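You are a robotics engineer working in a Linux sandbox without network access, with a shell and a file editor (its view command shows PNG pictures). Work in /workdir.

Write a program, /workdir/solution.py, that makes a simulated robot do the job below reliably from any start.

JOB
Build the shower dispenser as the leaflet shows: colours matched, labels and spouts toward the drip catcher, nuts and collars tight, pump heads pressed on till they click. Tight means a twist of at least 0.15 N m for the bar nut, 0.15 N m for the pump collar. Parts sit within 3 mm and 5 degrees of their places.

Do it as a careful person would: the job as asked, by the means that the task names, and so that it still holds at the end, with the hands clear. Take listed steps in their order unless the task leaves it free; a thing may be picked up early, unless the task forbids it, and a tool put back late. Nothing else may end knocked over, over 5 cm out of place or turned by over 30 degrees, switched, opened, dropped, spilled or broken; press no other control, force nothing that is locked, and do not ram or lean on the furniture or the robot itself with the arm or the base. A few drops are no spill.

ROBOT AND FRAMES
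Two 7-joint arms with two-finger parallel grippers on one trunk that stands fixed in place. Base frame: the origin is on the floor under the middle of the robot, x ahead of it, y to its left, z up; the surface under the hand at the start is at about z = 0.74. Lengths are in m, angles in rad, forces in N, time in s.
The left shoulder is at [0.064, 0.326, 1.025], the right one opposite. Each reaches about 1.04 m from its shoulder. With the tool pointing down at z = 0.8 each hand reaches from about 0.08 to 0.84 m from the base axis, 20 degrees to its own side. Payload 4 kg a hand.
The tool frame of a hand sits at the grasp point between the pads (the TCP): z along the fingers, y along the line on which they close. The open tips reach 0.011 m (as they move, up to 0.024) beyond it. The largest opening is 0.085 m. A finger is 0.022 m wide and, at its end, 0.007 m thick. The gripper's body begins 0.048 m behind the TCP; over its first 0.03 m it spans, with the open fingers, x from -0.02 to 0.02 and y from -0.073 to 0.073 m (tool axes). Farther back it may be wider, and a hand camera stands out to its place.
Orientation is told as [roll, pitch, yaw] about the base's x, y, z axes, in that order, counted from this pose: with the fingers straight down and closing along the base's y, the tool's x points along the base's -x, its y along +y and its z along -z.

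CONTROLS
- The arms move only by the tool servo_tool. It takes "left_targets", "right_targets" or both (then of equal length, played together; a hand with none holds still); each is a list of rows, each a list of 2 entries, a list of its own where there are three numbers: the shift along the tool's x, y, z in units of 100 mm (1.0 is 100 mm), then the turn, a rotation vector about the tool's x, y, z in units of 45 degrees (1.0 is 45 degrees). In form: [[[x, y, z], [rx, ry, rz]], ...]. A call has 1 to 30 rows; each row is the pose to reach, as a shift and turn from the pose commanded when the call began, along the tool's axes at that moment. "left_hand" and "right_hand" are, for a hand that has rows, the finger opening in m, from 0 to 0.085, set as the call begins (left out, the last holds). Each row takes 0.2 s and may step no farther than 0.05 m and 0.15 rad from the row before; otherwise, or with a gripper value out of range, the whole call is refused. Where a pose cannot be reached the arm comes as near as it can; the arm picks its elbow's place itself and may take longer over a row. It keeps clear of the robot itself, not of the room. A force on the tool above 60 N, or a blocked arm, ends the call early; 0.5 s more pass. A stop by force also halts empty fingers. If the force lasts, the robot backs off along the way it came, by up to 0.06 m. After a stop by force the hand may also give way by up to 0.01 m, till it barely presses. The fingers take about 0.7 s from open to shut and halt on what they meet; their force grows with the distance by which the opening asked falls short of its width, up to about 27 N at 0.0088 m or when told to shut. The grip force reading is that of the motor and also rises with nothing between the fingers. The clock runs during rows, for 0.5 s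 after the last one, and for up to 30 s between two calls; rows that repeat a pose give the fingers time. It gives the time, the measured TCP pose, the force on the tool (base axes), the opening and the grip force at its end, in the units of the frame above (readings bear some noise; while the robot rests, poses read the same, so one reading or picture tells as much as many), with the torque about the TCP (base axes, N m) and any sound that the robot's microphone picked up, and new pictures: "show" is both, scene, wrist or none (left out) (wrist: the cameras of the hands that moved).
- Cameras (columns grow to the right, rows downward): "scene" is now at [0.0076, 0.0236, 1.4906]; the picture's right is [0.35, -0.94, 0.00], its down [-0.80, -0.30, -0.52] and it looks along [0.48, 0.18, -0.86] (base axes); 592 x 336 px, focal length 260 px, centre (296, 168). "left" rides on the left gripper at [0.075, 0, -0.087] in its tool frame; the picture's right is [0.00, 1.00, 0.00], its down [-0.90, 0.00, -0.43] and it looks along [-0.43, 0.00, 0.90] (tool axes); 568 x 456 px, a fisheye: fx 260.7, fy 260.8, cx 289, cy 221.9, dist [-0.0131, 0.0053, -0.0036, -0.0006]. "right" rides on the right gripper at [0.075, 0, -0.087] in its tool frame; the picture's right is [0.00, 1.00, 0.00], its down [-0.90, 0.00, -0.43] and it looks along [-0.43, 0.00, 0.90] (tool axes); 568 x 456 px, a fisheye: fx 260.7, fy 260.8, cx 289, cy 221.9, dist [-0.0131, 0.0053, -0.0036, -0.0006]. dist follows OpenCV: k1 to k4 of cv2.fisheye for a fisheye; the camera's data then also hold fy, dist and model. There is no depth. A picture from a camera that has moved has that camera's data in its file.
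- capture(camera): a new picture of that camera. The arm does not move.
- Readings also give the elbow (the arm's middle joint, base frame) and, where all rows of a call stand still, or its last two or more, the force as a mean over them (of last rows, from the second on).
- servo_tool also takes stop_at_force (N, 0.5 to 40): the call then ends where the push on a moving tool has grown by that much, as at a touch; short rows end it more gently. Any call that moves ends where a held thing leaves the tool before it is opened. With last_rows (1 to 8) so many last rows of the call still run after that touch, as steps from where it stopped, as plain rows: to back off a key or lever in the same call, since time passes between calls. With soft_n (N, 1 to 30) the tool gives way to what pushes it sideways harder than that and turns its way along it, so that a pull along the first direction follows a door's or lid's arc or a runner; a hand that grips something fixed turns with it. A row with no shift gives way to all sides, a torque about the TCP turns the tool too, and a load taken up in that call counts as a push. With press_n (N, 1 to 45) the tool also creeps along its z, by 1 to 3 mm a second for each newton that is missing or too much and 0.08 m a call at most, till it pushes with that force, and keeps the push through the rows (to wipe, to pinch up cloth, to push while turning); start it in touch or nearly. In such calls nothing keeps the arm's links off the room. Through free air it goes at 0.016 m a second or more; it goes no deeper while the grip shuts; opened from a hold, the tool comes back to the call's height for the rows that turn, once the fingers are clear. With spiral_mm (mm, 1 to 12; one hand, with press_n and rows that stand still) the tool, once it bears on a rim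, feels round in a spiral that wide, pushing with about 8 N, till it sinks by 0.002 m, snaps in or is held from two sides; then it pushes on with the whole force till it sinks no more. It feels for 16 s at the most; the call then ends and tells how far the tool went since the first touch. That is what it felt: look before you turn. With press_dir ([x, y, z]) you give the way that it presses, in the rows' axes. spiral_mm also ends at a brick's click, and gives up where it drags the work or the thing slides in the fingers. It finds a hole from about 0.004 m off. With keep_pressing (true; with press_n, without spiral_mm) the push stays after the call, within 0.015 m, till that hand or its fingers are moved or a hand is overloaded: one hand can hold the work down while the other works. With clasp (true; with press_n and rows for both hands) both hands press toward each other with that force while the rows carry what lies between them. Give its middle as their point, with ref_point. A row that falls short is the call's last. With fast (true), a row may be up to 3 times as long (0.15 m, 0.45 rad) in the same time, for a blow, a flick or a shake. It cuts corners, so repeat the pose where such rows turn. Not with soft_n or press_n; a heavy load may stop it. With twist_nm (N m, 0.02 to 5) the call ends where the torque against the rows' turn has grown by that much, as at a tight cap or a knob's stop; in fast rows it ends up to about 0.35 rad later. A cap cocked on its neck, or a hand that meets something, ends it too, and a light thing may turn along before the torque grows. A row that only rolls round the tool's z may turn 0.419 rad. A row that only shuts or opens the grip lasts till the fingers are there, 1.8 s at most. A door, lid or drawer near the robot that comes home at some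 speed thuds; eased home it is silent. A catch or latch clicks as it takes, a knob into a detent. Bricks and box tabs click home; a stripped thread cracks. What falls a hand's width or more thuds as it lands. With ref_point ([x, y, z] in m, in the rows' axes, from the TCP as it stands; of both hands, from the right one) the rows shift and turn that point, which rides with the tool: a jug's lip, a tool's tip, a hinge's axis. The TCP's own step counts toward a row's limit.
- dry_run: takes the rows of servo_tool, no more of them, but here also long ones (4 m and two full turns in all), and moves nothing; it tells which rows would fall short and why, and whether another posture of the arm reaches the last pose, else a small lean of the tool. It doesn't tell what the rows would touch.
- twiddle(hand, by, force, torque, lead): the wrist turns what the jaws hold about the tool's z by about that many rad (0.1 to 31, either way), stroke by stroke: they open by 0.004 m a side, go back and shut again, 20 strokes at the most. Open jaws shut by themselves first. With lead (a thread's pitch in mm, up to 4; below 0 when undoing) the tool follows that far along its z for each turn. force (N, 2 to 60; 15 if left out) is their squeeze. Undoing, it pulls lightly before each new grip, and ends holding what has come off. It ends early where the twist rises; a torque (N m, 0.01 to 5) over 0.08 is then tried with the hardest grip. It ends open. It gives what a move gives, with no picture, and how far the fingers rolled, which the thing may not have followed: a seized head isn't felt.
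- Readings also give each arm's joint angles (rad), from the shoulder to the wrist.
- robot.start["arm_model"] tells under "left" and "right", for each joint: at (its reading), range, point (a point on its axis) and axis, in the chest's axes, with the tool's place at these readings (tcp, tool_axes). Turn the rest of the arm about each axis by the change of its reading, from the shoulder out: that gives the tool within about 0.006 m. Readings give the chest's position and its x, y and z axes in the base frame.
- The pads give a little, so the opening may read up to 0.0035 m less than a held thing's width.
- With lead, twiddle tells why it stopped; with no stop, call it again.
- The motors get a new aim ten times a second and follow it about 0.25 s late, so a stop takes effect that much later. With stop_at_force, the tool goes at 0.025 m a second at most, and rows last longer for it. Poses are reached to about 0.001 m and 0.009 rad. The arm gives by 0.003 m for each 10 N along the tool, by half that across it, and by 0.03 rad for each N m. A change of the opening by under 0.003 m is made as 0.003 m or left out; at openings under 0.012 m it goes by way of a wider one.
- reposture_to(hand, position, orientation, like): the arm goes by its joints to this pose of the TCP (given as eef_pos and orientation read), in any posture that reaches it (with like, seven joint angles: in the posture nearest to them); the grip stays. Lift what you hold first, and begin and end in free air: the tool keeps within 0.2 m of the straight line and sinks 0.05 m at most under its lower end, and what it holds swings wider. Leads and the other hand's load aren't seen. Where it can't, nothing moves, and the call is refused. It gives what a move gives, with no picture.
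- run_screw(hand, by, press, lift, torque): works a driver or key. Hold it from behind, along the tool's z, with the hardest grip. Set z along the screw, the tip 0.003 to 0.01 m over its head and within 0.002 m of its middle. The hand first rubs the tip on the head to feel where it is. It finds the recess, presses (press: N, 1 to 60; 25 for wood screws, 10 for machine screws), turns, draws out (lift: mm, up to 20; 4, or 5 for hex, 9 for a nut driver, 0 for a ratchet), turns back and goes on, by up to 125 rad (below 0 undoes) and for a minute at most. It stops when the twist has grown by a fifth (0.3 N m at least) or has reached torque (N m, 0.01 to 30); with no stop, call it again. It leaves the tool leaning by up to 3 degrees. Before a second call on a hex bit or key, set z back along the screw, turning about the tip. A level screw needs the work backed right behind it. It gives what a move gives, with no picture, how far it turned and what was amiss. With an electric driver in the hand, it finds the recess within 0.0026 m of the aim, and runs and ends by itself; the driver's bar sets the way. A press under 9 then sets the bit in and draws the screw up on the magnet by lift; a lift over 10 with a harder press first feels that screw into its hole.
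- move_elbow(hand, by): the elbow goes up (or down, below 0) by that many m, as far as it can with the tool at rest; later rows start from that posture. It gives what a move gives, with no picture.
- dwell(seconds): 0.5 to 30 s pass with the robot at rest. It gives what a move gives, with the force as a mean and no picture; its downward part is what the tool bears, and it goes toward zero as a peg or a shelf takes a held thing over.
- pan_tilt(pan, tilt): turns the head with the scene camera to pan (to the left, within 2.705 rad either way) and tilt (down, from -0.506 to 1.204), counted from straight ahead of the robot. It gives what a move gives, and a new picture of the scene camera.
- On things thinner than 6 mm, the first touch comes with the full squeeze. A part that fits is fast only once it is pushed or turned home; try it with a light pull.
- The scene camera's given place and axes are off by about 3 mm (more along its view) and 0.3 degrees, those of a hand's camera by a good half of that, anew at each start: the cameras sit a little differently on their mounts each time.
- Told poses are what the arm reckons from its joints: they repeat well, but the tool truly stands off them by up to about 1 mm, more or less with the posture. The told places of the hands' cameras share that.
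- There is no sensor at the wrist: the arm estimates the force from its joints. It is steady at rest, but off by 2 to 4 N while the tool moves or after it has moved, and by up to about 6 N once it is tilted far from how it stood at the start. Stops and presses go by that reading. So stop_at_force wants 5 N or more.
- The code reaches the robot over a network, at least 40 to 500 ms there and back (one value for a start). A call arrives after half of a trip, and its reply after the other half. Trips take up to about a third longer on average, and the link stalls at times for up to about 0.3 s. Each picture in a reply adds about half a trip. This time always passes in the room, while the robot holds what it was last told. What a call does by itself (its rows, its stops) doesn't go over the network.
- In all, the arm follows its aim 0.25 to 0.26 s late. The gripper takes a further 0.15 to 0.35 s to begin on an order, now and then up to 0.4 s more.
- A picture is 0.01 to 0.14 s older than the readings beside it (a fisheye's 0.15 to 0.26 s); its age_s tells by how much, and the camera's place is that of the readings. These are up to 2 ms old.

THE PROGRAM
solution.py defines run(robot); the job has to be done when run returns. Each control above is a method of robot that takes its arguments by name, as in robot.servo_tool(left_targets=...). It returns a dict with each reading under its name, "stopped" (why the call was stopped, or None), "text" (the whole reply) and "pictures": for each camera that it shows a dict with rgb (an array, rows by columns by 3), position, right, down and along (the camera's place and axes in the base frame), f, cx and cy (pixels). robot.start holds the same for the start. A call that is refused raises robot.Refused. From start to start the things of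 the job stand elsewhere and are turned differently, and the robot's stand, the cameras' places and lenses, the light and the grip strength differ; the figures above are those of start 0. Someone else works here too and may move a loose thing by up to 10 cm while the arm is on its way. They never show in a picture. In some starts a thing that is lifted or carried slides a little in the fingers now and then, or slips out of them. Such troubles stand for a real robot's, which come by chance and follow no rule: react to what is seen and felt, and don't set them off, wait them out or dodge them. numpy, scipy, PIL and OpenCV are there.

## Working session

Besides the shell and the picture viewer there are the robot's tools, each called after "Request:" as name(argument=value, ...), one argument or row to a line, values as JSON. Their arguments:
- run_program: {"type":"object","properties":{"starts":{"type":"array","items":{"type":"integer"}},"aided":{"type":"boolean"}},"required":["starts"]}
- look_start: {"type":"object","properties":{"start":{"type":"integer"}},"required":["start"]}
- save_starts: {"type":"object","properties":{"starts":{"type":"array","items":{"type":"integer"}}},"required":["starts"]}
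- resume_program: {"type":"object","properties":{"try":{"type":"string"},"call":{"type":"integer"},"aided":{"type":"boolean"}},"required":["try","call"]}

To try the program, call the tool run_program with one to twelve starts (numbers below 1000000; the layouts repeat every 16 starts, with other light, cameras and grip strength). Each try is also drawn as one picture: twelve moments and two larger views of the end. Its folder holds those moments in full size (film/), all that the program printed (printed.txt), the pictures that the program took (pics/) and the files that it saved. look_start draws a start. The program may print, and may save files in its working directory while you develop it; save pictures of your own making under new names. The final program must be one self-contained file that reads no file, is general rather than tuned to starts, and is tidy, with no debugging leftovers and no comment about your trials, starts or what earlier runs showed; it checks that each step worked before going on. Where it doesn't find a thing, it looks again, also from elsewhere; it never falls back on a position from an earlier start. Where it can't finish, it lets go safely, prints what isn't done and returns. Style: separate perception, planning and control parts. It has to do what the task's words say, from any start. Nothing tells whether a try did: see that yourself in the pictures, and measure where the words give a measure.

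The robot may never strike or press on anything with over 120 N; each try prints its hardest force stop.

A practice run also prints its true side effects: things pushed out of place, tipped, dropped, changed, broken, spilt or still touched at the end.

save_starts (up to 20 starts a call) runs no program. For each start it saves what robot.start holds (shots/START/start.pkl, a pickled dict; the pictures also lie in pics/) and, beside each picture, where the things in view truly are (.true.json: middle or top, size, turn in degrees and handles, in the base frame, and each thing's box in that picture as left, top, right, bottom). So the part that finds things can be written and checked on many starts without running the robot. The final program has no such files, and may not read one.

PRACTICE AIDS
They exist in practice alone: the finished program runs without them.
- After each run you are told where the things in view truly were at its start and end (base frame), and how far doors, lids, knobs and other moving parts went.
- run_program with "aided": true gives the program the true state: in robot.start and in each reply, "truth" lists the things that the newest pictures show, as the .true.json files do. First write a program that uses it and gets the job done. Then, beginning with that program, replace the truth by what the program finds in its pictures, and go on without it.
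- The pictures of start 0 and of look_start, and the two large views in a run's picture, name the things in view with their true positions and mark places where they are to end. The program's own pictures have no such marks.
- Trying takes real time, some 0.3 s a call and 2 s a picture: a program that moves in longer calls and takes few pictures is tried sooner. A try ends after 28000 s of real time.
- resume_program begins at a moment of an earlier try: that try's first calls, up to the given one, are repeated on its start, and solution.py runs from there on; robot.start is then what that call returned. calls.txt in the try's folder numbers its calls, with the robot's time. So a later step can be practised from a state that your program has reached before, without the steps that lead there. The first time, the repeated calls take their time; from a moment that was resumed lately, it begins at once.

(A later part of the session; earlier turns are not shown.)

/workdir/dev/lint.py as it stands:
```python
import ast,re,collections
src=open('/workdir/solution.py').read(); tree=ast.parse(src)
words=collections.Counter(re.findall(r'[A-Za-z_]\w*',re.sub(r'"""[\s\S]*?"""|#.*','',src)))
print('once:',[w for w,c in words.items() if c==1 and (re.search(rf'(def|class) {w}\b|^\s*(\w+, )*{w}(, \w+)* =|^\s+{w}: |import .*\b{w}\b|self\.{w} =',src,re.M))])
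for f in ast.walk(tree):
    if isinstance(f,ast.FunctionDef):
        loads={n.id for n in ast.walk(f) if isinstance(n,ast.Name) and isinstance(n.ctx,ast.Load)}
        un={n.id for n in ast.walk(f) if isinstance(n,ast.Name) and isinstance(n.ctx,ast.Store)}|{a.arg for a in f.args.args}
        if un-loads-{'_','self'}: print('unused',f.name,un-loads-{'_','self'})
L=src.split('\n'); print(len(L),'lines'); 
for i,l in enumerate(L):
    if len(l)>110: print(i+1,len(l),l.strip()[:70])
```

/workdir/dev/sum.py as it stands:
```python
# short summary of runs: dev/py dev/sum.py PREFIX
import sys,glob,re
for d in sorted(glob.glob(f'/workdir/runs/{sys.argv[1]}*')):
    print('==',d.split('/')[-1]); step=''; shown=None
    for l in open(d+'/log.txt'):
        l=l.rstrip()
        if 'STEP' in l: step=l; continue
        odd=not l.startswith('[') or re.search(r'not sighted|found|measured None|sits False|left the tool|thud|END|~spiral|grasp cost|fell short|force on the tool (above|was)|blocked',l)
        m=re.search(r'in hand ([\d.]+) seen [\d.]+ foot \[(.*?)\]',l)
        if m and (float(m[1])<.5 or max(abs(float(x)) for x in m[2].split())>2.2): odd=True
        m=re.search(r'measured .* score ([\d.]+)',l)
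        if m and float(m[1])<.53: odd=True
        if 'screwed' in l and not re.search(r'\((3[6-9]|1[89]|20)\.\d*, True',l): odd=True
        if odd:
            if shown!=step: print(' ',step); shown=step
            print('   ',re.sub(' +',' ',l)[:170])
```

```bash
cd /workdir; wc src/*; cat src/f_job*
```

```text
   348   1813  14503 src/a_geometry.py
   251   1660  13333 src/b_kit.py
   553   3512  28707 src/c_perception.py
   425   2766  22149 src/d_planning.py
   145    758   6852 src/e_control.py
   572   2760  27483 src/f_job.py
  2294  13269 113027 total


class Carrier:
    """Moves the left hand, and what it holds, among the known things."""

    TOUCH = 6.0     # the lightest touch that the arm feels reliably

    def __init__(self, arm, scene):
        self.arm, self.scene, self.load = arm, scene, None

    def bulk(self):
        return bulk(self.arm.width, self.load)

    def move(self, goal=None, **options):
        stopped = self.arm.move(goal, **options)
        self.check_load()
        if stopped:
            raise (OutOfReach if stopped == FELL_SHORT else Setback)(stopped)

    def lower(self, goal, **options):
        """Feels its way to a goal; returns how far above it the hand was held up."""
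        left = self.arm.lower(goal, self.TOUCH, **options)
        self.check_load()
        return left

    def check_load(self):
        if self.load and (self.arm.width < 0.004 or LOST_HOLD in (self.arm.reply["stopped"] or "")):
            thing, home, here, self.load = self.load.thing, self.load.home, self.arm.hand.position, None
            if thing.kind is CORES and home is not None and spacing(here, home[:3, 3]) < 0.03:
                thing.pose = home       # it may have slid back into the rack
            else:
                thing.pose, thing.fallen, thing.strayed = upright(at_height(here, TRAY)), True, True
            raise Setback(f"the {thing.kind.name} slipped out of the fingers")

    def travel(self, goal, **options):
        """Goes up, over and down to a goal."""
        if goal is None:
            raise OutOfReach("the place is out of reach")
        here = self.arm.commanded
        points = np.vstack([self.bulk(), bulk(options.get("opening", self.arm.width))])
        cruise = self.scene.planner().relief.cruise_height(points, here, goal)
        if here.position[2] < cruise - 0.003:
            self.move(here.at_height(cruise))
        if goal.position[2] >= cruise - 0.003:
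            return self.move(goal, **options)
        self.move(goal.at_height(cruise), opening=options.pop("opening", None))
        if self.lower(goal) > 0.002:
            raise Setback("something is in the hand's way")
        if options:
            self.move(**options)

    def rise(self):
        """Takes the hand up clear of everything, or as far as the arm goes."""
        with suppress(OutOfReach):
            self.move(self.arm.commanded.at_height(max(self.arm.hand.position[2], 1.1)))

    def untangle(self):
        """Puts the arm right if it has swung over into another posture."""
        if self.arm.tangled():
            self.rise()
            self.arm.unwind()
            self.check_load()

    def take(self, grasp):
        """Comes down round a thing from just over it, and grips it."""
        load, hand = grasp.load, hand_of(grasp.pose, self.arm.commanded.yaw)
        thing, rough = load.thing, load.thing.fallen or load.makeshift
        self.move(hand.at_height(self.arm.commanded.position[2]))
        if self.lower(hand) > (0.004 if rough else 0.002):
            raise Setback(f"the fingers were held up beside the {thing.kind.name}")
        self.move(opening=0.0, hold=4)
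        if abs(self.arm.width - load.span) > (0.3 * load.span if rough else 0.003):
            self.move(opening=grasp.opening, hold=4)
            thing.strayed = thing.fallen or thing.kind is CORES
            raise Setback(f"the fingers missed the {thing.kind.name}")
        in_tool = between_pads(load.in_tool, inverse(self.arm.hand.pose) @ thing.pose)
        home = None if rough or thing.kind is HEADS else thing.pose     # not back on a peg
        self.load, thing.pose = load._replace(in_tool=in_tool, home=home), None

    def insert(self, goal):
        """Lowers the load onto a seat, feeling round where it is held up."""
        kind, floor = self.load.thing.kind, goal.position[2] - 0.002
        self.arm.clicked = False
        if self.lower(goal.at_height(floor), step=0.0025) - 0.002 > kind.caught:
            self.arm.feel_round(8, 2.5)
            self.check_load()
            if self.lower(self.arm.commanded.at_height(floor), step=0.0025) - 0.003 > kind.caught:
                raise Setback(f"the {kind.name} doesn't go onto its seat")

    def press_home(self, height):
        """Pushes the load down to its click by aiming ever deeper; the arm's give sets the force."""
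        for depth in (0.0015, 0.004, 0.0065, 0.0095, 0.013):
            self.move(self.arm.commanded.at_height(height - depth), step=0.001, hold=1)
            if self.arm.clicked:
                return self.move(self.arm.commanded.at_height(height))
        raise Setback(f"the {self.load.thing.kind.name} doesn't click")

    def let_go(self, pose):
        """Opens the fingers; the load is expected to settle at the pose."""
        load, self.load = self.load, None
        load.thing.pose = pose
        self.move(opening=min(max(load.span, self.arm.width) + LEAVING, WIDEST), hold=4)

    def put_down(self, pose):
        hand = self.scene.reach.hand(pose @ inverse(self.load.in_tool))
        self.travel(hand.raised(0.025))
        self.lower(hand.raised(-0.008))
        self.let_go(pose)

    def set_aside(self):
        """Puts the load down in the open, as near upright as its grip allows."""
        thing = self.load.thing
        cost, pose = self.scene.planner().landing(self.load, self.scene.places())
        if np.isinf(cost):
            raise Setback(f"there is no room to set the {thing.kind.name} down")
        thing.fallen = True
        self.put_down(pose)

    def put_back(self):
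        """Puts the load down, so that it can be taken afresh."""
        if self.load.home is None:
            self.set_aside()
        else:
            self.put_down(self.load.home)

    def abandon(self):
        """Sets the load down on whatever is under it."""
        self.lower(self.arm.commanded.at_height(TABLE))
        self.let_go(self.arm.hand.pose @ self.load.in_tool)


# =============================================================================
# Looking: which pictures to take, and what they mean for the scene
# =============================================================================

class Scout:
    """Takes pictures and keeps the scene up to date."""

    def __init__(self, carrier):
        self.carrier, self.arm, self.scene = carrier, carrier.arm, carrier.scene
        self.reach, self.stand = self.scene.reach, self.scene.stand
        self.mount = np.zeros(6)

    def look(self, hand, near=False, **options):
        """The view from a pose; a near one is reached in a straight line."""
        (self.carrier.move if near else self.carrier.travel)(hand, hold=2, show="wrist", **options)
        pose, load = self.arm.hand.pose, self.carrier.load
        held = load and (load.thing.shape, pose @ load.in_tool)
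        return View(self.arm.reply["pictures"]["left"], self.mount, pose, self.arm.width, held)

    def take_stock(self, views, low, high, things):
        """Confirms the things where they were, or else finds them in the area."""
        for thing in things:
            found = thing.pose is not None and sighted(views, thing, thing.pose, 0.005)
            thing.pose = settled(views, thing, found.pose) if found and found.score > FOUND else None
        plan = Plan(views, low, high)
        for thing in things:
            if thing.pose is None and thing.kind is not CORES:  # which stand only in their rack
                found = discover(plan, thing, self.scene.known())
                thing.pose = settled(views, thing, found.pose) if found else None

    def survey(self, things):
        """Looks over the whole table for those of the things that aren't found, and
        again from elsewhere if need be. Returns the last views."""
        views = []
        for shift in ((0, 0), (0, 0.10), (0.05, -0.06)):
            missing = [thing for thing in things if thing.pose is None]
            if missing:
                views = [self.look(hand) for hand in survey_hands(shift) if self.reach.allows(hand)]
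                self.take_stock(views, *TABLE_AREA, missing)
        for thing in things:
            if thing.pose is None:
                raise Impasse(f"the {thing.kind.name} isn't to be seen")
        return views

    def views_over(self, places, floor):
        """Views with the camera over those of the places that the arm gets to, the TCP
        no lower than the floor."""
        planner, points, views = self.scene.planner(), self.carrier.bulk(), []
        for place in places:
            with suppress(OutOfReach):
                views.append(self.look(planner.overlook(place, points, floor)))
        return views

    def find_again(self, thing):
        """Looks for a thing round its last place, upright or fallen, then everywhere."""
        last = thing.pose
        if last is not None and not thing.fallen:
            centre, span = thing.position, 0.13 + thing.shape.radius
            views = self.views_over(places_round(self.reach, centre, 0.07), 0.99)
            self.take_stock(views, centre - span, centre + span, [thing])
        elif thing.fallen and not thing.strayed and self.examine(thing):
            return
        if last is not None and thing.kind.rescue and (thing.fallen or thing.pose is None):
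            centre, bounds = carry(last, thing.shape.middle)[:2], self.scene.bounds()
            thing.strayed = True
            if self.find_fallen(thing, np.clip([centre - 0.19, centre + 0.19], *bounds)):
                return
            thing.pose, thing.fallen, thing.hunts = None, False, thing.hunts + 1
            if thing.hunts > 3:
                raise Impasse(f"the {thing.kind.name} is lost")
            if self.find_fallen(thing, bounds):
                return
            thing.pose, thing.fallen = None, False
        try:
            self.survey([thing])
        except Impasse:
            thing.pose = last
            raise
        if thing.strayed:
            self.examine(thing)

    def search(self, thing, views, area, floors, knots, guesses=()):
        """The fits of a fallen part among the known things, the best first."""
        planner, rescue = self.scene.planner(but=thing), thing.kind.rescue

        def possible(pose):
            return (carry(pose, rescue.solid.middle)[0] < self.reach.back
                    and planner.relief.could_bear(thing.shape, pose))

        for view in views:
            view.ignore(planner.things, planner.relief)
        guesses = [*guesses, *fallen_guesses(views, rescue, area, floors, planner.relief, knots)]
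        return discover_fallen(views, thing, guesses, possible)

    def find_fallen(self, thing, area):
        """Searches an area for a part that may lie any way up. Returns whether it was found."""
        rescue, thing.pose = thing.kind.rescue, None
        floors = [TRAY + 0.003, *(TABLE + perch for perch in rescue.perches)]
        views, margin = self.views_over(places_over(*area), 0.99), rescue.solid.radius / 2
        for found in self.search(thing, views, area + [[-margin], [margin]], floors, 2 + len(views) // 3)[:3]:
            thing.pose = found.pose
            if self.examine(thing):
                return True
        return False

    def examine(self, thing):
        """Looks closely at how a fallen part lies. Returns whether it is there."""
        size, middle = thing.kind.rescue.solid.radius, thing.middle
        foot = carry(thing.pose, thing.shape.hull)[:, 2].min()
        places = [middle, *places_round(self.reach, middle, 0.06 + 0.2 * size)]
        views = self.views_over(places, middle[2] + 0.04 + size)
        nearby = [frame((x, y, 0)) @ thing.pose for x, y in product((0, -0.006, 0.006), repeat=2)]
        fits = self.search(thing, views, (middle - 0.03 - size, middle + 0.03 + size), [foot], 2, nearby)
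        if not fits or (thing.strayed and fits[0].score < SEEN + 0.03):
            return False
        thing.pose, thing.fallen = true_lie(views, thing, fits[0], self.scene.planner(but=thing).relief)
        thing.strayed = False
        return True

    def find_trays(self, views):
        """Finds the trays under the bar and the rack. The leaflet stands behind them."""
        bar = next(thing for thing in self.scene.loose if thing.kind is BARS)
        for tray, content in zip(self.scene.trays, (bar, self.scene.rack)):
            found = discover(Plan(views, content.position - 0.3, content.position + 0.3), tray, [])
            tray.pose = found and settled(views, tray, found.pose)
        self.reach.back = 0.03 + max(carry(thing.pose, thing.shape.hull)[:, 0].max()
                                     for thing in self.scene.planner().things)

    def calibrate(self):
        """Measures the camera's mount on the stand's dots. Returns their colours."""
        high, low = calibration_hands(self.reach, self.stand.pose)
        views = [self.look(hand) for hand in high]
        found = None
        if views and sighted(views[-1:], self.stand, self.stand.pose, 0.008):
            self.carrier.travel(low[0])
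            views += [self.look(hand, near=True) for hand in low]
            found = calibrate(views, self.stand.pose)
        if not found:
            self.find_again(self.stand)
            raise Setback("the stand's dots aren't clear")
        self.mount, self.stand.pose = found
        colours = [colour_at(views, self.stand.pose @ frame((x, 0, 0)), 0.010, 0.012) for x in POCKETS]
        if set(colours) != set(COLOURS):
            raise Setback("the colours of the stand's dots aren't clear")
        return colours

    def find_everything(self):
        """Finds the stand, calibrates on it, and then finds the parts. Returns the
        colours of the stand's dots."""
        views = self.survey([self.stand])
        colours = persist(self.calibrate)
        for view in views:
            view.remount(self.mount)
        parts = [self.scene.rack, *self.scene.loose]
        self.take_stock(views, *TABLE_AREA, parts)
        self.survey(parts)
        self.find_trays(views)
        self.scene.unpack_rack()
        return colours

    def sight(self, views, thing, reach):
        """The fit of a loose thing near its pose, if it is there. A core may melt into its
        rack, and is then placed by the rack until the fingers have missed it."""
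        found, rack = sighted(views, thing, thing.pose, reach), self.scene.rack
        if found or thing.kind is not CORES or thing.strayed:
            return found
        found = fit(views, rack.shape, rack.pose, sliding(rack.shape, 0.003))
        hole = min(RACK_HOLES, key=lambda hole: spacing(carry(rack.pose, hole), thing.position))
        return found._replace(pose=found.pose @ frame(hole)) if found.score > SEEN else None

    def spot(self, thing):
        """Brings a loose thing's pose up to date, wherever it now is. Returns a fresh
        view of it from above, unless it lies fallen."""
        for _ in range(3):
            if thing.pose is not None and not thing.fallen:
                aside = 0.04 * heading(self.reach.middle_yaw(thing.position) + TURN / 4)
                point = thing.position + aside * (thing.kind is CORES)
                opening = thing.kind.span + TAKING
                view = self.look(self.scene.planner().overlook(point, bulk(opening)), opening=opening)
                found = self.sight([view], thing, 0.006)
                if found:
                    thing.pose = frame(at_height(found.pose[:3, 3], thing.position[2]), found.pose[:3, :3])
                    return view
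            self.find_again(thing)
            if thing.fallen:
                return None
        raise Setback(f"the {thing.kind.name} can't be made out")

    def find_label(self, flask):
        """Turns the flask's frame so that the label is its front."""
        faces = [flask.pose @ upright((0, 0, 0), k * TURN / 4) for k in range(4)]
        for pose in sorted(faces, key=lambda pose: -pose[:3, 1] @ (flask.position - self.arm.shoulder)):
            hand = self.scene.planner().overlook(carry(pose, (0, -0.11, 0)), self.carrier.bulk(),
                                                 yaw=yaw_of(pose) + TURN / 4)
            if hand and has_label(self.look(hand), pose):
                flask.pose = pose
                return
        raise Setback("no label shows on the flask")

    def close_in(self, grasp, first_view):
        """Brings the open fingers just over a thing and refines its pose from there."""
        thing = grasp.load.thing
        hand = peek(self.reach.hand(grasp.pose), thing)
        views = [first_view, self.look(hand, opening=grasp.opening)]
        found = self.sight(views[1:], thing, 0.003) and self.sight(views, thing, 0.003)
        if found:
            thing.pose = settled(views, thing, found.pose)
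        elif not grasp.blind and thing.kind is not CORES:
            raise Setback(f"the {thing.kind.name} isn't where it was")

    def look_at_seat(self, step, hover):
        """Two views of a seat, the second from the pose that hover() gives; the
        stand's pose is brought up to date. Returns the views."""
        for _ in range(3):
            aside = 0.06 * hover().pose[:3, 1] * (step.kind is BARS)
            point = self.scene.start(step)[:3, 3] + aside
            views = [self.look(self.scene.planner().vantage(hover(), point, self.carrier.bulk()))]
            if self.follow_stand(views):
                views.append(self.look(hover()))
                if self.follow_stand(views[1:]) and self.follow_stand(views):
                    return views
            self.find_again(self.stand)
        raise Setback("the stand can't be made out")

    def follow_stand(self, views):
        """Refines the stand's pose; it counts as pushed only where that fits clearly better."""
        firm, pushed = (fit(views, self.stand.shape, self.stand.pose, sliding(STAND, reach))
                        for reach in (0.0005, 0.006))
        found = pushed if pushed.score > firm.score + 0.05 else firm
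        if found.score > FOUND:
            self.stand.pose = found.pose
        return found.score > FOUND

    def true_start(self, step, views):
        """Where the step's part is to be set, centred on what guides it there."""
        start, edges = self.scene.start(step), self.stand.shape.edges
        if step.kind.guide is None:
            return start
        near = np.hypot(edges[:, 0] - step.seat[0], edges[:, 1] - step.seat[1]) < 0.0175
        guide = self.stand.shape.showing(edges[near & (edges[:, 2] > step.kind.guide)])
        found = fit(views, guide, self.stand.pose, sliding(guide, 0.002)[:2])
        return found.pose @ inverse(self.stand.pose) @ start if found.score > SEEN else start

    def check_grip(self, view):
        """Measures how the load lies in the fingers, and returns whether that showed.
        A catcher shows too little of it."""
        load = self.carrier.load
        if load.thing.kind is not CATCHERS:
            found = grip_seen(view, load.thing.kind, view.hand_pose @ load.in_tool)
            if found.score > SEEN:
                self.carrier.load = load._replace(in_tool=inverse(view.hand_pose) @ found.pose)
                return True
        return False

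    def inspect(self, thing):
        """Measures a part that the hand has just left on the stand. Returns whether
        it was seen there."""
        here, planner, points = self.arm.commanded, self.scene.planner(), self.carrier.bulk()
        above = here.at_height(planner.relief.cruise_height(points, here, here) + 0.01)
        views = [self.look(above, near=True)]
        aside = -0.06 * self.stand.pose[:3, 1] * thing.kind.long
        for turn in (0, TURN / 4, -TURN / 4):
            hand = planner.overlook(thing.position + aside, points, yaw=here.yaw + turn)
            views += [self.look(hand)] if hand else []
            self.follow_stand(views[-2:])
            found = seated(views[-2:], thing.kind, thing.pose)
            thing.fallen = thing.strayed = not found
            if found:
                thing.pose = found.pose
                return True
        return False


# =============================================================================
# The job
# =============================================================================

def persist(action, *arguments, tries=5):
    for left in reversed(range(tries)):
        try:
            return action(*arguments)
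        except Setback as setback:
            if not left or isinstance(setback, Impasse):
                raise
            print(f"Trying again: {setback}.")


class Builder:
    """Carries out the leaflet's steps."""

    TIGHTENING = 0.22   # N m

    def __init__(self, robot):
        self.robot, self.arm = robot, Arm(robot, "left")
        self.scene = Scene(Reach(self.arm.shoulder))
        self.carrier = Carrier(self.arm, self.scene)
        self.scout = Scout(self.carrier)
        self.steps = leaflet(COLOURS)
        self.begin_step()

    def begin_step(self):
        self.part = None    # the part that has been taken for the step
        self.on_seat = False
        self.shunned = []   # the grasps that have failed
        self.fumbles = 0    # how often it hasn't gone onto its seat with this grip

    def build(self):
        right = Arm(self.robot, "right")
        right.move(right.hand.at_height(max(right.hand.position[2], 1.15)))
        right.move(right.hand.at((0.25, -0.58, 1.15)))
        self.carrier.untangle()
        self.steps = leaflet(self.scout.find_everything())
        while self.steps:
            persist(self.install, self.steps[0], tries=14)
            self.scene.fitted(self.part, self.steps.pop(0))
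            self.begin_step()

    def install(self, step):
        """Takes a step on from wherever it stands."""
        self.carrier.untangle()
        load = self.carrier.load
        if load and (self.fumbles >= 2 or load.thing is not self.part):
            self.carrier.put_back()
        if not (self.on_seat or self.carrier.load):
            part = self.part or self.choose(step)
            self.pick(part, self.scene.start(step))
            self.begin_step()
            self.part = part
        if not self.on_seat:
            self.place(step)
        if step.kind.lead:
            self.screw(step)

    def choose(self, step):
        """Of the parts that would do for a step, the one that is easiest to take."""
        def cost(thing):
            return np.inf if thing.pose is None else self.grasp(thing, self.scene.start(step)).cost

        options = [thing for thing in self.scene.loose
                   if thing.kind is step.kind and thing.colour == step.colour]
        return min(options, key=cost) if len(options) > 1 else options[0]

    def grasp(self, thing, seat=None):
        return self.scene.planner(but=thing).grasp(thing, seat, self.scene.places(but=thing), self.shunned)

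    def pick(self, thing, seat=None):
        """Takes a thing up for a seat, or for setting it aside."""
        view = self.scout.spot(thing)
        if len(self.shunned) > 1 and not thing.fallen and thing.kind is not CORES:
            self.scout.examine(thing)   # it may not be standing as it seems from above
        if thing.kind is FLASKS and seat is not None and not thing.fallen:
            self.scout.find_label(thing)
        grasp = self.grasp(thing, seat)
        if not grasp.load:
            if seat is not None:
                self.make_room(thing)
            raise Setback(f"there was no room to grasp the {thing.kind.name}")
        self.shunned.append(grasp.pose)
        if thing.fallen or grasp.load.makeshift:
            self.carrier.travel(self.scene.reach.hand(grasp.pose).raised(0.03), opening=grasp.opening)
        else:
            self.scout.close_in(grasp, view)
        self.shunned.append(grasp.pose)     # twice, if it is the fingers that fail
        self.carrier.take(grasp)

    def make_room(self, thing):
        """Sets aside the nearest neighbour of a thing that can be taken."""
        gaps = {other: self.scene.gap(thing.middle, other)
                for other in self.scene.known(but=thing) if other in self.scene.loose}
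        for other in sorted(gaps, key=gaps.get):
            if gaps[other] < 0.09 and self.grasp(other).load:
                self.pick(other)
                return self.carrier.set_aside()

    def place(self, step):
        """Sets the load on its seat, lets go, and checks how it sits."""
        kind, carrier, scene = step.kind, self.carrier, self.scene
        self.fumbles += 1
        cost, pose = scene.planner().seating(carrier.load, scene.start(step))
        if np.isinf(cost):
            carrier.set_aside()
            raise Setback(f"the {kind.name} was set down for a better grip")
        way_round = inverse(scene.start(step)) @ pose

        def hand_for(start):
            return scene.reach.hand(start @ way_round @ inverse(carrier.load.in_tool))

        def hover():
            return hand_for(scene.start(step)).raised(kind.entry - kind.drive + 0.025)

        views = self.scout.look_at_seat(step, hover)
        if not self.scout.check_grip(views[-1]) and kind is HEADS:
            raise Setback("the way that the spout points isn't clear")
        start = self.scout.true_start(step, views)
        goal = hand_for(start)
        carrier.move(goal.raised(kind.entry - kind.drive + 0.005))
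        carrier.insert(goal)
        if kind is HEADS:   # it would tip off its stem if it were let go before the click
            carrier.press_home(goal.position[2] - kind.drive)
            carrier.let_go(scene.seat(step))
        else:
            carrier.let_go(start)
            if not (self.scout.inspect(self.part) and scene.sits(self.part, step, kind.drive)):
                raise Setback(f"the {kind.name} doesn't sit right")
        self.on_seat = True

    def screw(self, step):
        """Runs a nut or collar down its thread till it is tight."""
        kind, part = step.kind, self.part
        centre = at_height(part.position, self.scene.start(step)[2, 3])
        hand = Hand(centre + grip(kind, 0, 0)[:3, 3], self.scene.reach.middle_yaw(centre))
        self.carrier.travel(hand, opening=kind.span + TAKING)
        thread = TURN * kind.drive / kind.lead
        rolled, tight = self.arm.screw(thread + 5 * TURN, kind.lead, self.TIGHTENING)
        part.pose = frame(centre - UP * kind.drive)
        seen = self.scout.inspect(part)
        if not tight or (rolled < 0.8 * thread and not (seen and self.scene.sits(part, step))):
            self.carrier.travel(hand.raised(part.position[2] - centre[2]))
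            self.arm.screw(-rolled - TURN, -kind.lead, self.TIGHTENING)
            self.on_seat, part.pose = False, frame(centre)
            self.carrier.move(opening=kind.span + LEAVING, hold=4)
            raise Setback(f"the {kind.name} doesn't run down tight")

    def withdraw(self):
        """Puts down what the hand still holds, in the open if it can, and takes the hand clear."""
        carrier = self.carrier
        for action in (carrier.untangle, carrier.put_back, carrier.abandon):
            if carrier.load:
                with suppress(Setback, self.robot.Refused):
                    action()
        with suppress(Setback, self.robot.Refused):
            carrier.rise()


def run(robot):
    builder = Builder(robot)
    try:
        builder.build()
    except Exception as trouble:
        print(f"Stopped: {trouble}. Not done: {', '.join(map(str, builder.steps))}.")
    builder.withdraw()
```

```bash
cd /workdir; cat dev/build; dev/build final; python3 dev/lint.py; wc solution.py; awk 'length>110' solution.py | head; grep -n -i -E "truth|open\(|pickle|hook|start [0-9]|trial|run [0-9]" solution.py
```

```text
#!/bin/bash
# dev/build            -> with harness;  dev/build final -> clean;  dev/build RUN CALL -> harness, resuming
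cd /workdir
if [ "$1" = final ]; then cat src/[a-f]_*.py > solution.py; exit; fi
R=None; [ -n "$1" ] && R="('/workdir/runs/$1', $2)"
{ cat src/[a-f]_*.py dev/hooks.py; echo "RESUME = $R"; [ -f dev/extra.py ] && cat dev/extra.py; } > solution.py
python3 -c "import solution" 
once: ['numpy', '__post_init__', '__str__']
unused look {'close'}
2295 lines
  2294  13269 113027 solution.py
```

```bash
cd /workdir; dev/py dev/sum.py 034 | tail -12; tail -90 runs/034_start150/log.txt | cut -c1-220
```

```text
    [81 267s] ~spiral [-0.0016, 0.0023, -0.0121]
  [270 1080s] STEP collar -0.072 cpu 98
    [293 1236s] measured [-0.5 0.7 -0.3] [0. 0. 0.] score 0.51 seen 1.00
  [394 1648s] STEP pump head 0.072 cpu 128
    [419 1702s] END cpu 131
== 034_start160
  [217 894s] STEP pump core -0.072 cpu 84
    [219 903s] not sighted pump core 0.43 0.69
  [234 936s] STEP pump core 0.0 cpu 90
    [239 946s] not sighted pump core 0.44 0.68
  [416 1598s] STEP pump head 0.072 cpu 132
    [440 1648s] END cpu 135
[325 1195s]    inserted dev [ 0.5 -0.4  0.2] F [-0.4 -1.4  5.4] pitch 0.15
[328 1201s]    measured [ 0.6 -0.4 -0. ] [ 0.  0. -0.] score 0.67 seen 1.00
[328 1201s]    sits True [ 1.  -0.7 -0. ] [ 0.  0. -0.]
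[328 1201s] STEP pump core 0.072 cpu 178
[334 1212s]    at [ 0.5999 -0.1608  0.748 ] yaw 93 tilt 0 free z 0.7484 score 0.71
[337 1217s]    picked w 0.0131 yaw-mid 0.01 pitch 0.30 roll -0.00 dev [-0.1 -0.1  0.7]
[340 1224s]    in hand 0.61 seen 0.43 foot [ 0.1  1.  -0. ] [-0.2  0.  -0.1]
[340 1224s]    seat [0.5523 0.2638 0.78  ] guide [0.1 0.3] score 0.68 stand yaw 10.2
[343 1235s]    inserted dev [ 0.2  0.2 -0.1] F [ 0.6 -1.3  5.8] pitch 0.30
[346 1241s]    measured [-0.3 -0.1  0.4] [ 0.  0. -0.] score 0.72 seen 1.00
[346 1241s]    sits True [0.4 0.  0.4] [ 0.   0.  -0.1]
[346 1241s] STEP collar -0.072 cpu 181
[352 1259s]    at [ 0.4376 -0.005   0.744 ] yaw 0 tilt 0 free z 0.7442 score 0.93
[355 1264s]    picked w 0.0328 yaw-mid -0.06 pitch -0.00 roll 0.00 dev [-0.2 -0.3  0.1]
[359 1271s]    in hand 0.85 seen 0.88 foot [-0.4  0.8 -0.6] [ 0. -0. -0.]
[359 1271s]    seat [0.4095 0.2376 0.873 ] guide [-1.   0.1] score 0.71 stand yaw 10.2
[361 1276s]    inserted dev [-0.1 -0.1  0.1] F [-2.5 -1.1  5.8] pitch -0.00
[366 1284s]    measured [-0.2 -0.1  0.4] [ 0.  0. -0.] score 0.80 seen 1.00
[366 1284s]    sits True [-1.2 -0.2  6.4] [ 0.  0. -0.]
[371 1383s]    ~ twiddle None the twist at the wrist rose to the torque asked for -0.7
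[371 1383s]    screwed (19.094, True) [0.4087 0.2403 0.8966]
[373 1386s]    measured [ 0.7  0.9 -0.1] [0. 0. 0.] score 0.65 seen 1.00
[373 1386s] STEP collar 0.0 cpu 189
[379 1407s]    at [ 0.445  -0.1347  0.744 ] yaw 0 tilt 0 free z 0.7446 score 0.90
[382 1412s]    picked w 0.0328 yaw-mid 0.09 pitch 0.00 roll -0.00 dev [-0.2 -0.3  0.7]
[388 1422s]    in hand 0.76 seen 0.88 foot [-0.4  0.1 -0.2] [-0.  0. -0.]
[388 1422s]    seat [0.4819 0.2505 0.873 ] guide [ 0.8 -0.6] score 0.71 stand yaw 10.2
[390 1428s]    inserted dev [-0.6  0.4  0.1] F [-0.5 -0.7  5.1] pitch 0.00
[395 1436s]    measured [-0.6  0.3  0.2] [0. 0. 0.] score 0.71 seen 1.00
[395 1436s]    sits True [ 0.3 -0.4  6.2] [ 0.  0. -0.]
[400 1533s]    ~ twiddle None the twist at the wrist rose to the torque asked for -1.0
[400 1533s]    screwed (18.918999999999997, True) [0.4805 0.2534 0.8946]
[402 1536s]    measured [-0.3  0.6 -0.5] [0. 0. 0.] score 0.67 seen 1.00
[402 1536s] STEP collar 0.072 cpu 197
[408 1555s]    at [ 0.441  -0.0699  0.744 ] yaw 0 tilt 0 free z 0.7446 score 0.95
[411 1560s]    picked w 0.0328 yaw-mid 0.54 pitch -0.00 roll 0.00 dev [0.  0.  0.2]
[414 1568s]    in hand 0.59 seen 0.86 foot [-0.5  0.4 -0. ] [-0.   0.1  0. ]
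[414 1568s]    seat [0.5522 0.2637 0.873 ] guide [ 0.1 -0. ] score 0.71 stand yaw 10.2
[417 1575s]    inserted dev [-0.3  0.3 -0.3] F [-0.3  0.5  3.5] pitch -0.00
[420 1580s]    measured [ 0.  -0.4  0.4] [0. 0. 0.] score 0.71 seen 1.00
[420 1580s]    sits True [ 0.6 -0.7  6.4] [ 0.   0.  -0.1]
[424 1678s]    ~ twiddle None the twist at the wrist rose to the torque asked for -1.4
[424 1678s]    screwed (18.57, True) [0.5507 0.2637 0.8963]
[428 1682s]    measured [-0.6  0.6 -0.6] [0. 0. 0.] score 0.71 seen 1.00
[428 1682s] STEP pump head -0.072 cpu 203
[435 1701s]    at [ 0.5352 -0.1626  0.744 ] yaw -87 tilt 3 free z 0.7452 score 0.47
[438 1706s]    picked w 0.0248 yaw-mid 0.87 pitch 0.05 roll -0.00 dev [ 0.1 -0.  -0.1]
[442 1714s]    in hand 0.76 seen 0.60 foot [-0.6  0.3 -0.2] [-0.2 -1.1 -2.2]
[442 1714s]    seat [0.4093 0.2379 0.903 ] guide [-1.   0.2] score 0.54 stand yaw 10.2
[445 1718s]    inserted dev [ 0.6 -0.1  0.4] F [-0.9  0.7  3.3] pitch 0.02
[447 1721s]    ~ servo_tool snap None 9.9
[448 1722s]    pressed 0.3 F [0.4 0.5 0.9]
[449 1724s] STEP pump head 0.0 cpu 207
[456 1746s]    at [ 0.5274 -0.0329  0.744 ] yaw -87 tilt 3 free z 0.7432 score 0.65
Trying again: the fingers were held up beside the pump head.
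[459 1751s] STEP pump head 0.0 cpu 209
[476 1791s]    fallen? 4 pump head ['[ 0.507 -0.033  0.755] tilt 9 score 0.70 seen 1.65', '[ 0.54  -0.048  0.757] tilt 5 score 0.47 seen 1.58'] [([0.506, -0.033, 0.755], 4)]
[476 1791s]    searched True fallen False tilt 3 cpu 223
[480 1814s]    at [ 0.5276 -0.0326  0.744 ] yaw -87 tilt 3 free z 0.7450 score 0.50
[480 1814s]    grasp cost 3.0 blind False span 0.025 slack 0.012 tcp in thing [ 0.   0.  34.5]
[484 1820s]    picked w 0.0248 yaw-mid 0.72 pitch 0.05 roll 0.00 dev [ 0.5  0.2 -0. ]
[488 1828s]    in hand 0.74 seen 0.61 foot [-0.7  0.6 -0.2] [ 0.1 -1.1 -2.8]
[488 1828s]    seat [0.4815 0.2502 0.903 ] guide [ 0.3 -0.6] score 0.57 stand yaw 10.2
[492 1834s]    inserted dev [0.4 0.6 0.5] F [-0.2  0.7  4.3] pitch 0.02
[494 1837s]    ~ servo_tool snap None 8.5
[495 1838s]    pressed 0.4 F [-0.4 -0.8  1.2]
[496 1840s] STEP pump head 0.072 cpu 225
[503 1860s]    at [ 0.5142 -0.079   0.746 ] yaw 95 tilt 17 free z 0.7431 score 0.64
[506 1865s]    picked w 0.0256 yaw-mid 0.80 pitch -0.15 roll 0.01 dev [ 0.7 -0.7  1.3]
[512 1875s]    in hand 0.51 seen 0.52 foot [-0.7  0.8 -0.3] [ 1.3 -1.  -4. ]
[512 1875s]    seat [0.5509 0.263  0.903 ] guide [-0.8 -0.8] score 0.48 stand yaw 10.2
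[516 1897s]    ~spiral [0.0001, -0.0016, 0.0001]
Trying again: the pump head doesn't go onto its seat.
[517 1898s] STEP pump head 0.072 cpu 229
[523 1905s]    in hand 0.56 seen 0.54 foot [-0.6 -0.4 -0. ] [ 0.8 -2.3 -0.6]
[523 1905s]    seat [0.5518 0.2633 0.903 ] guide [-0.2 -0.9] score 0.52 stand yaw 10.2
[527 1927s]    ~spiral [-0.0009, 0.0002, 0.0]
Trying again: the pump head doesn't go onto its seat.
[528 1928s] STEP pump head 0.072 cpu 230
[535 1947s]    put down at [0.4935 0.5762 0.7451] tilt 1 pitch 0.21 F [ 1.5 -0.5  0.5] cpu 231
[551 1982s]    fallen? 4 pump head ['[0.511 0.594 0.751] tilt 16 score 0.70 seen 1.70', '[0.479 0.594 0.754] tilt 5 score 0.42 seen 1.68'] []
[551 1982s]    searched True fallen False tilt 17 cpu 244
[556 2005s]    at [0.4916 0.5828 0.746 ] yaw 118 tilt 17 free z 0.7451 score 0.62
[559 2010s]    picked w 0.0248 yaw-mid -0.03 pitch -0.30 roll -0.00 dev [-0.2 -0.2 -0.6]
[563 2019s]    in hand 0.73 seen 0.50 foot [ 1.4 -0.7  0.8] [0.  0.  0.3]
[563 2019s]    seat [0.5512 0.2633 0.903 ] guide [-0.4 -0.4] score 0.52 stand yaw 10.2
[566 2024s]    inserted dev [0.6 0.2 1.3] F [0.9 1.1 5.8] pitch -0.00
[569 2029s]    ~ servo_tool snap None 11.0
[570 2029s]    pressed -0.6 F [ 0.6 -0.1 -0.3]
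[572 2033s] END cpu 247
```

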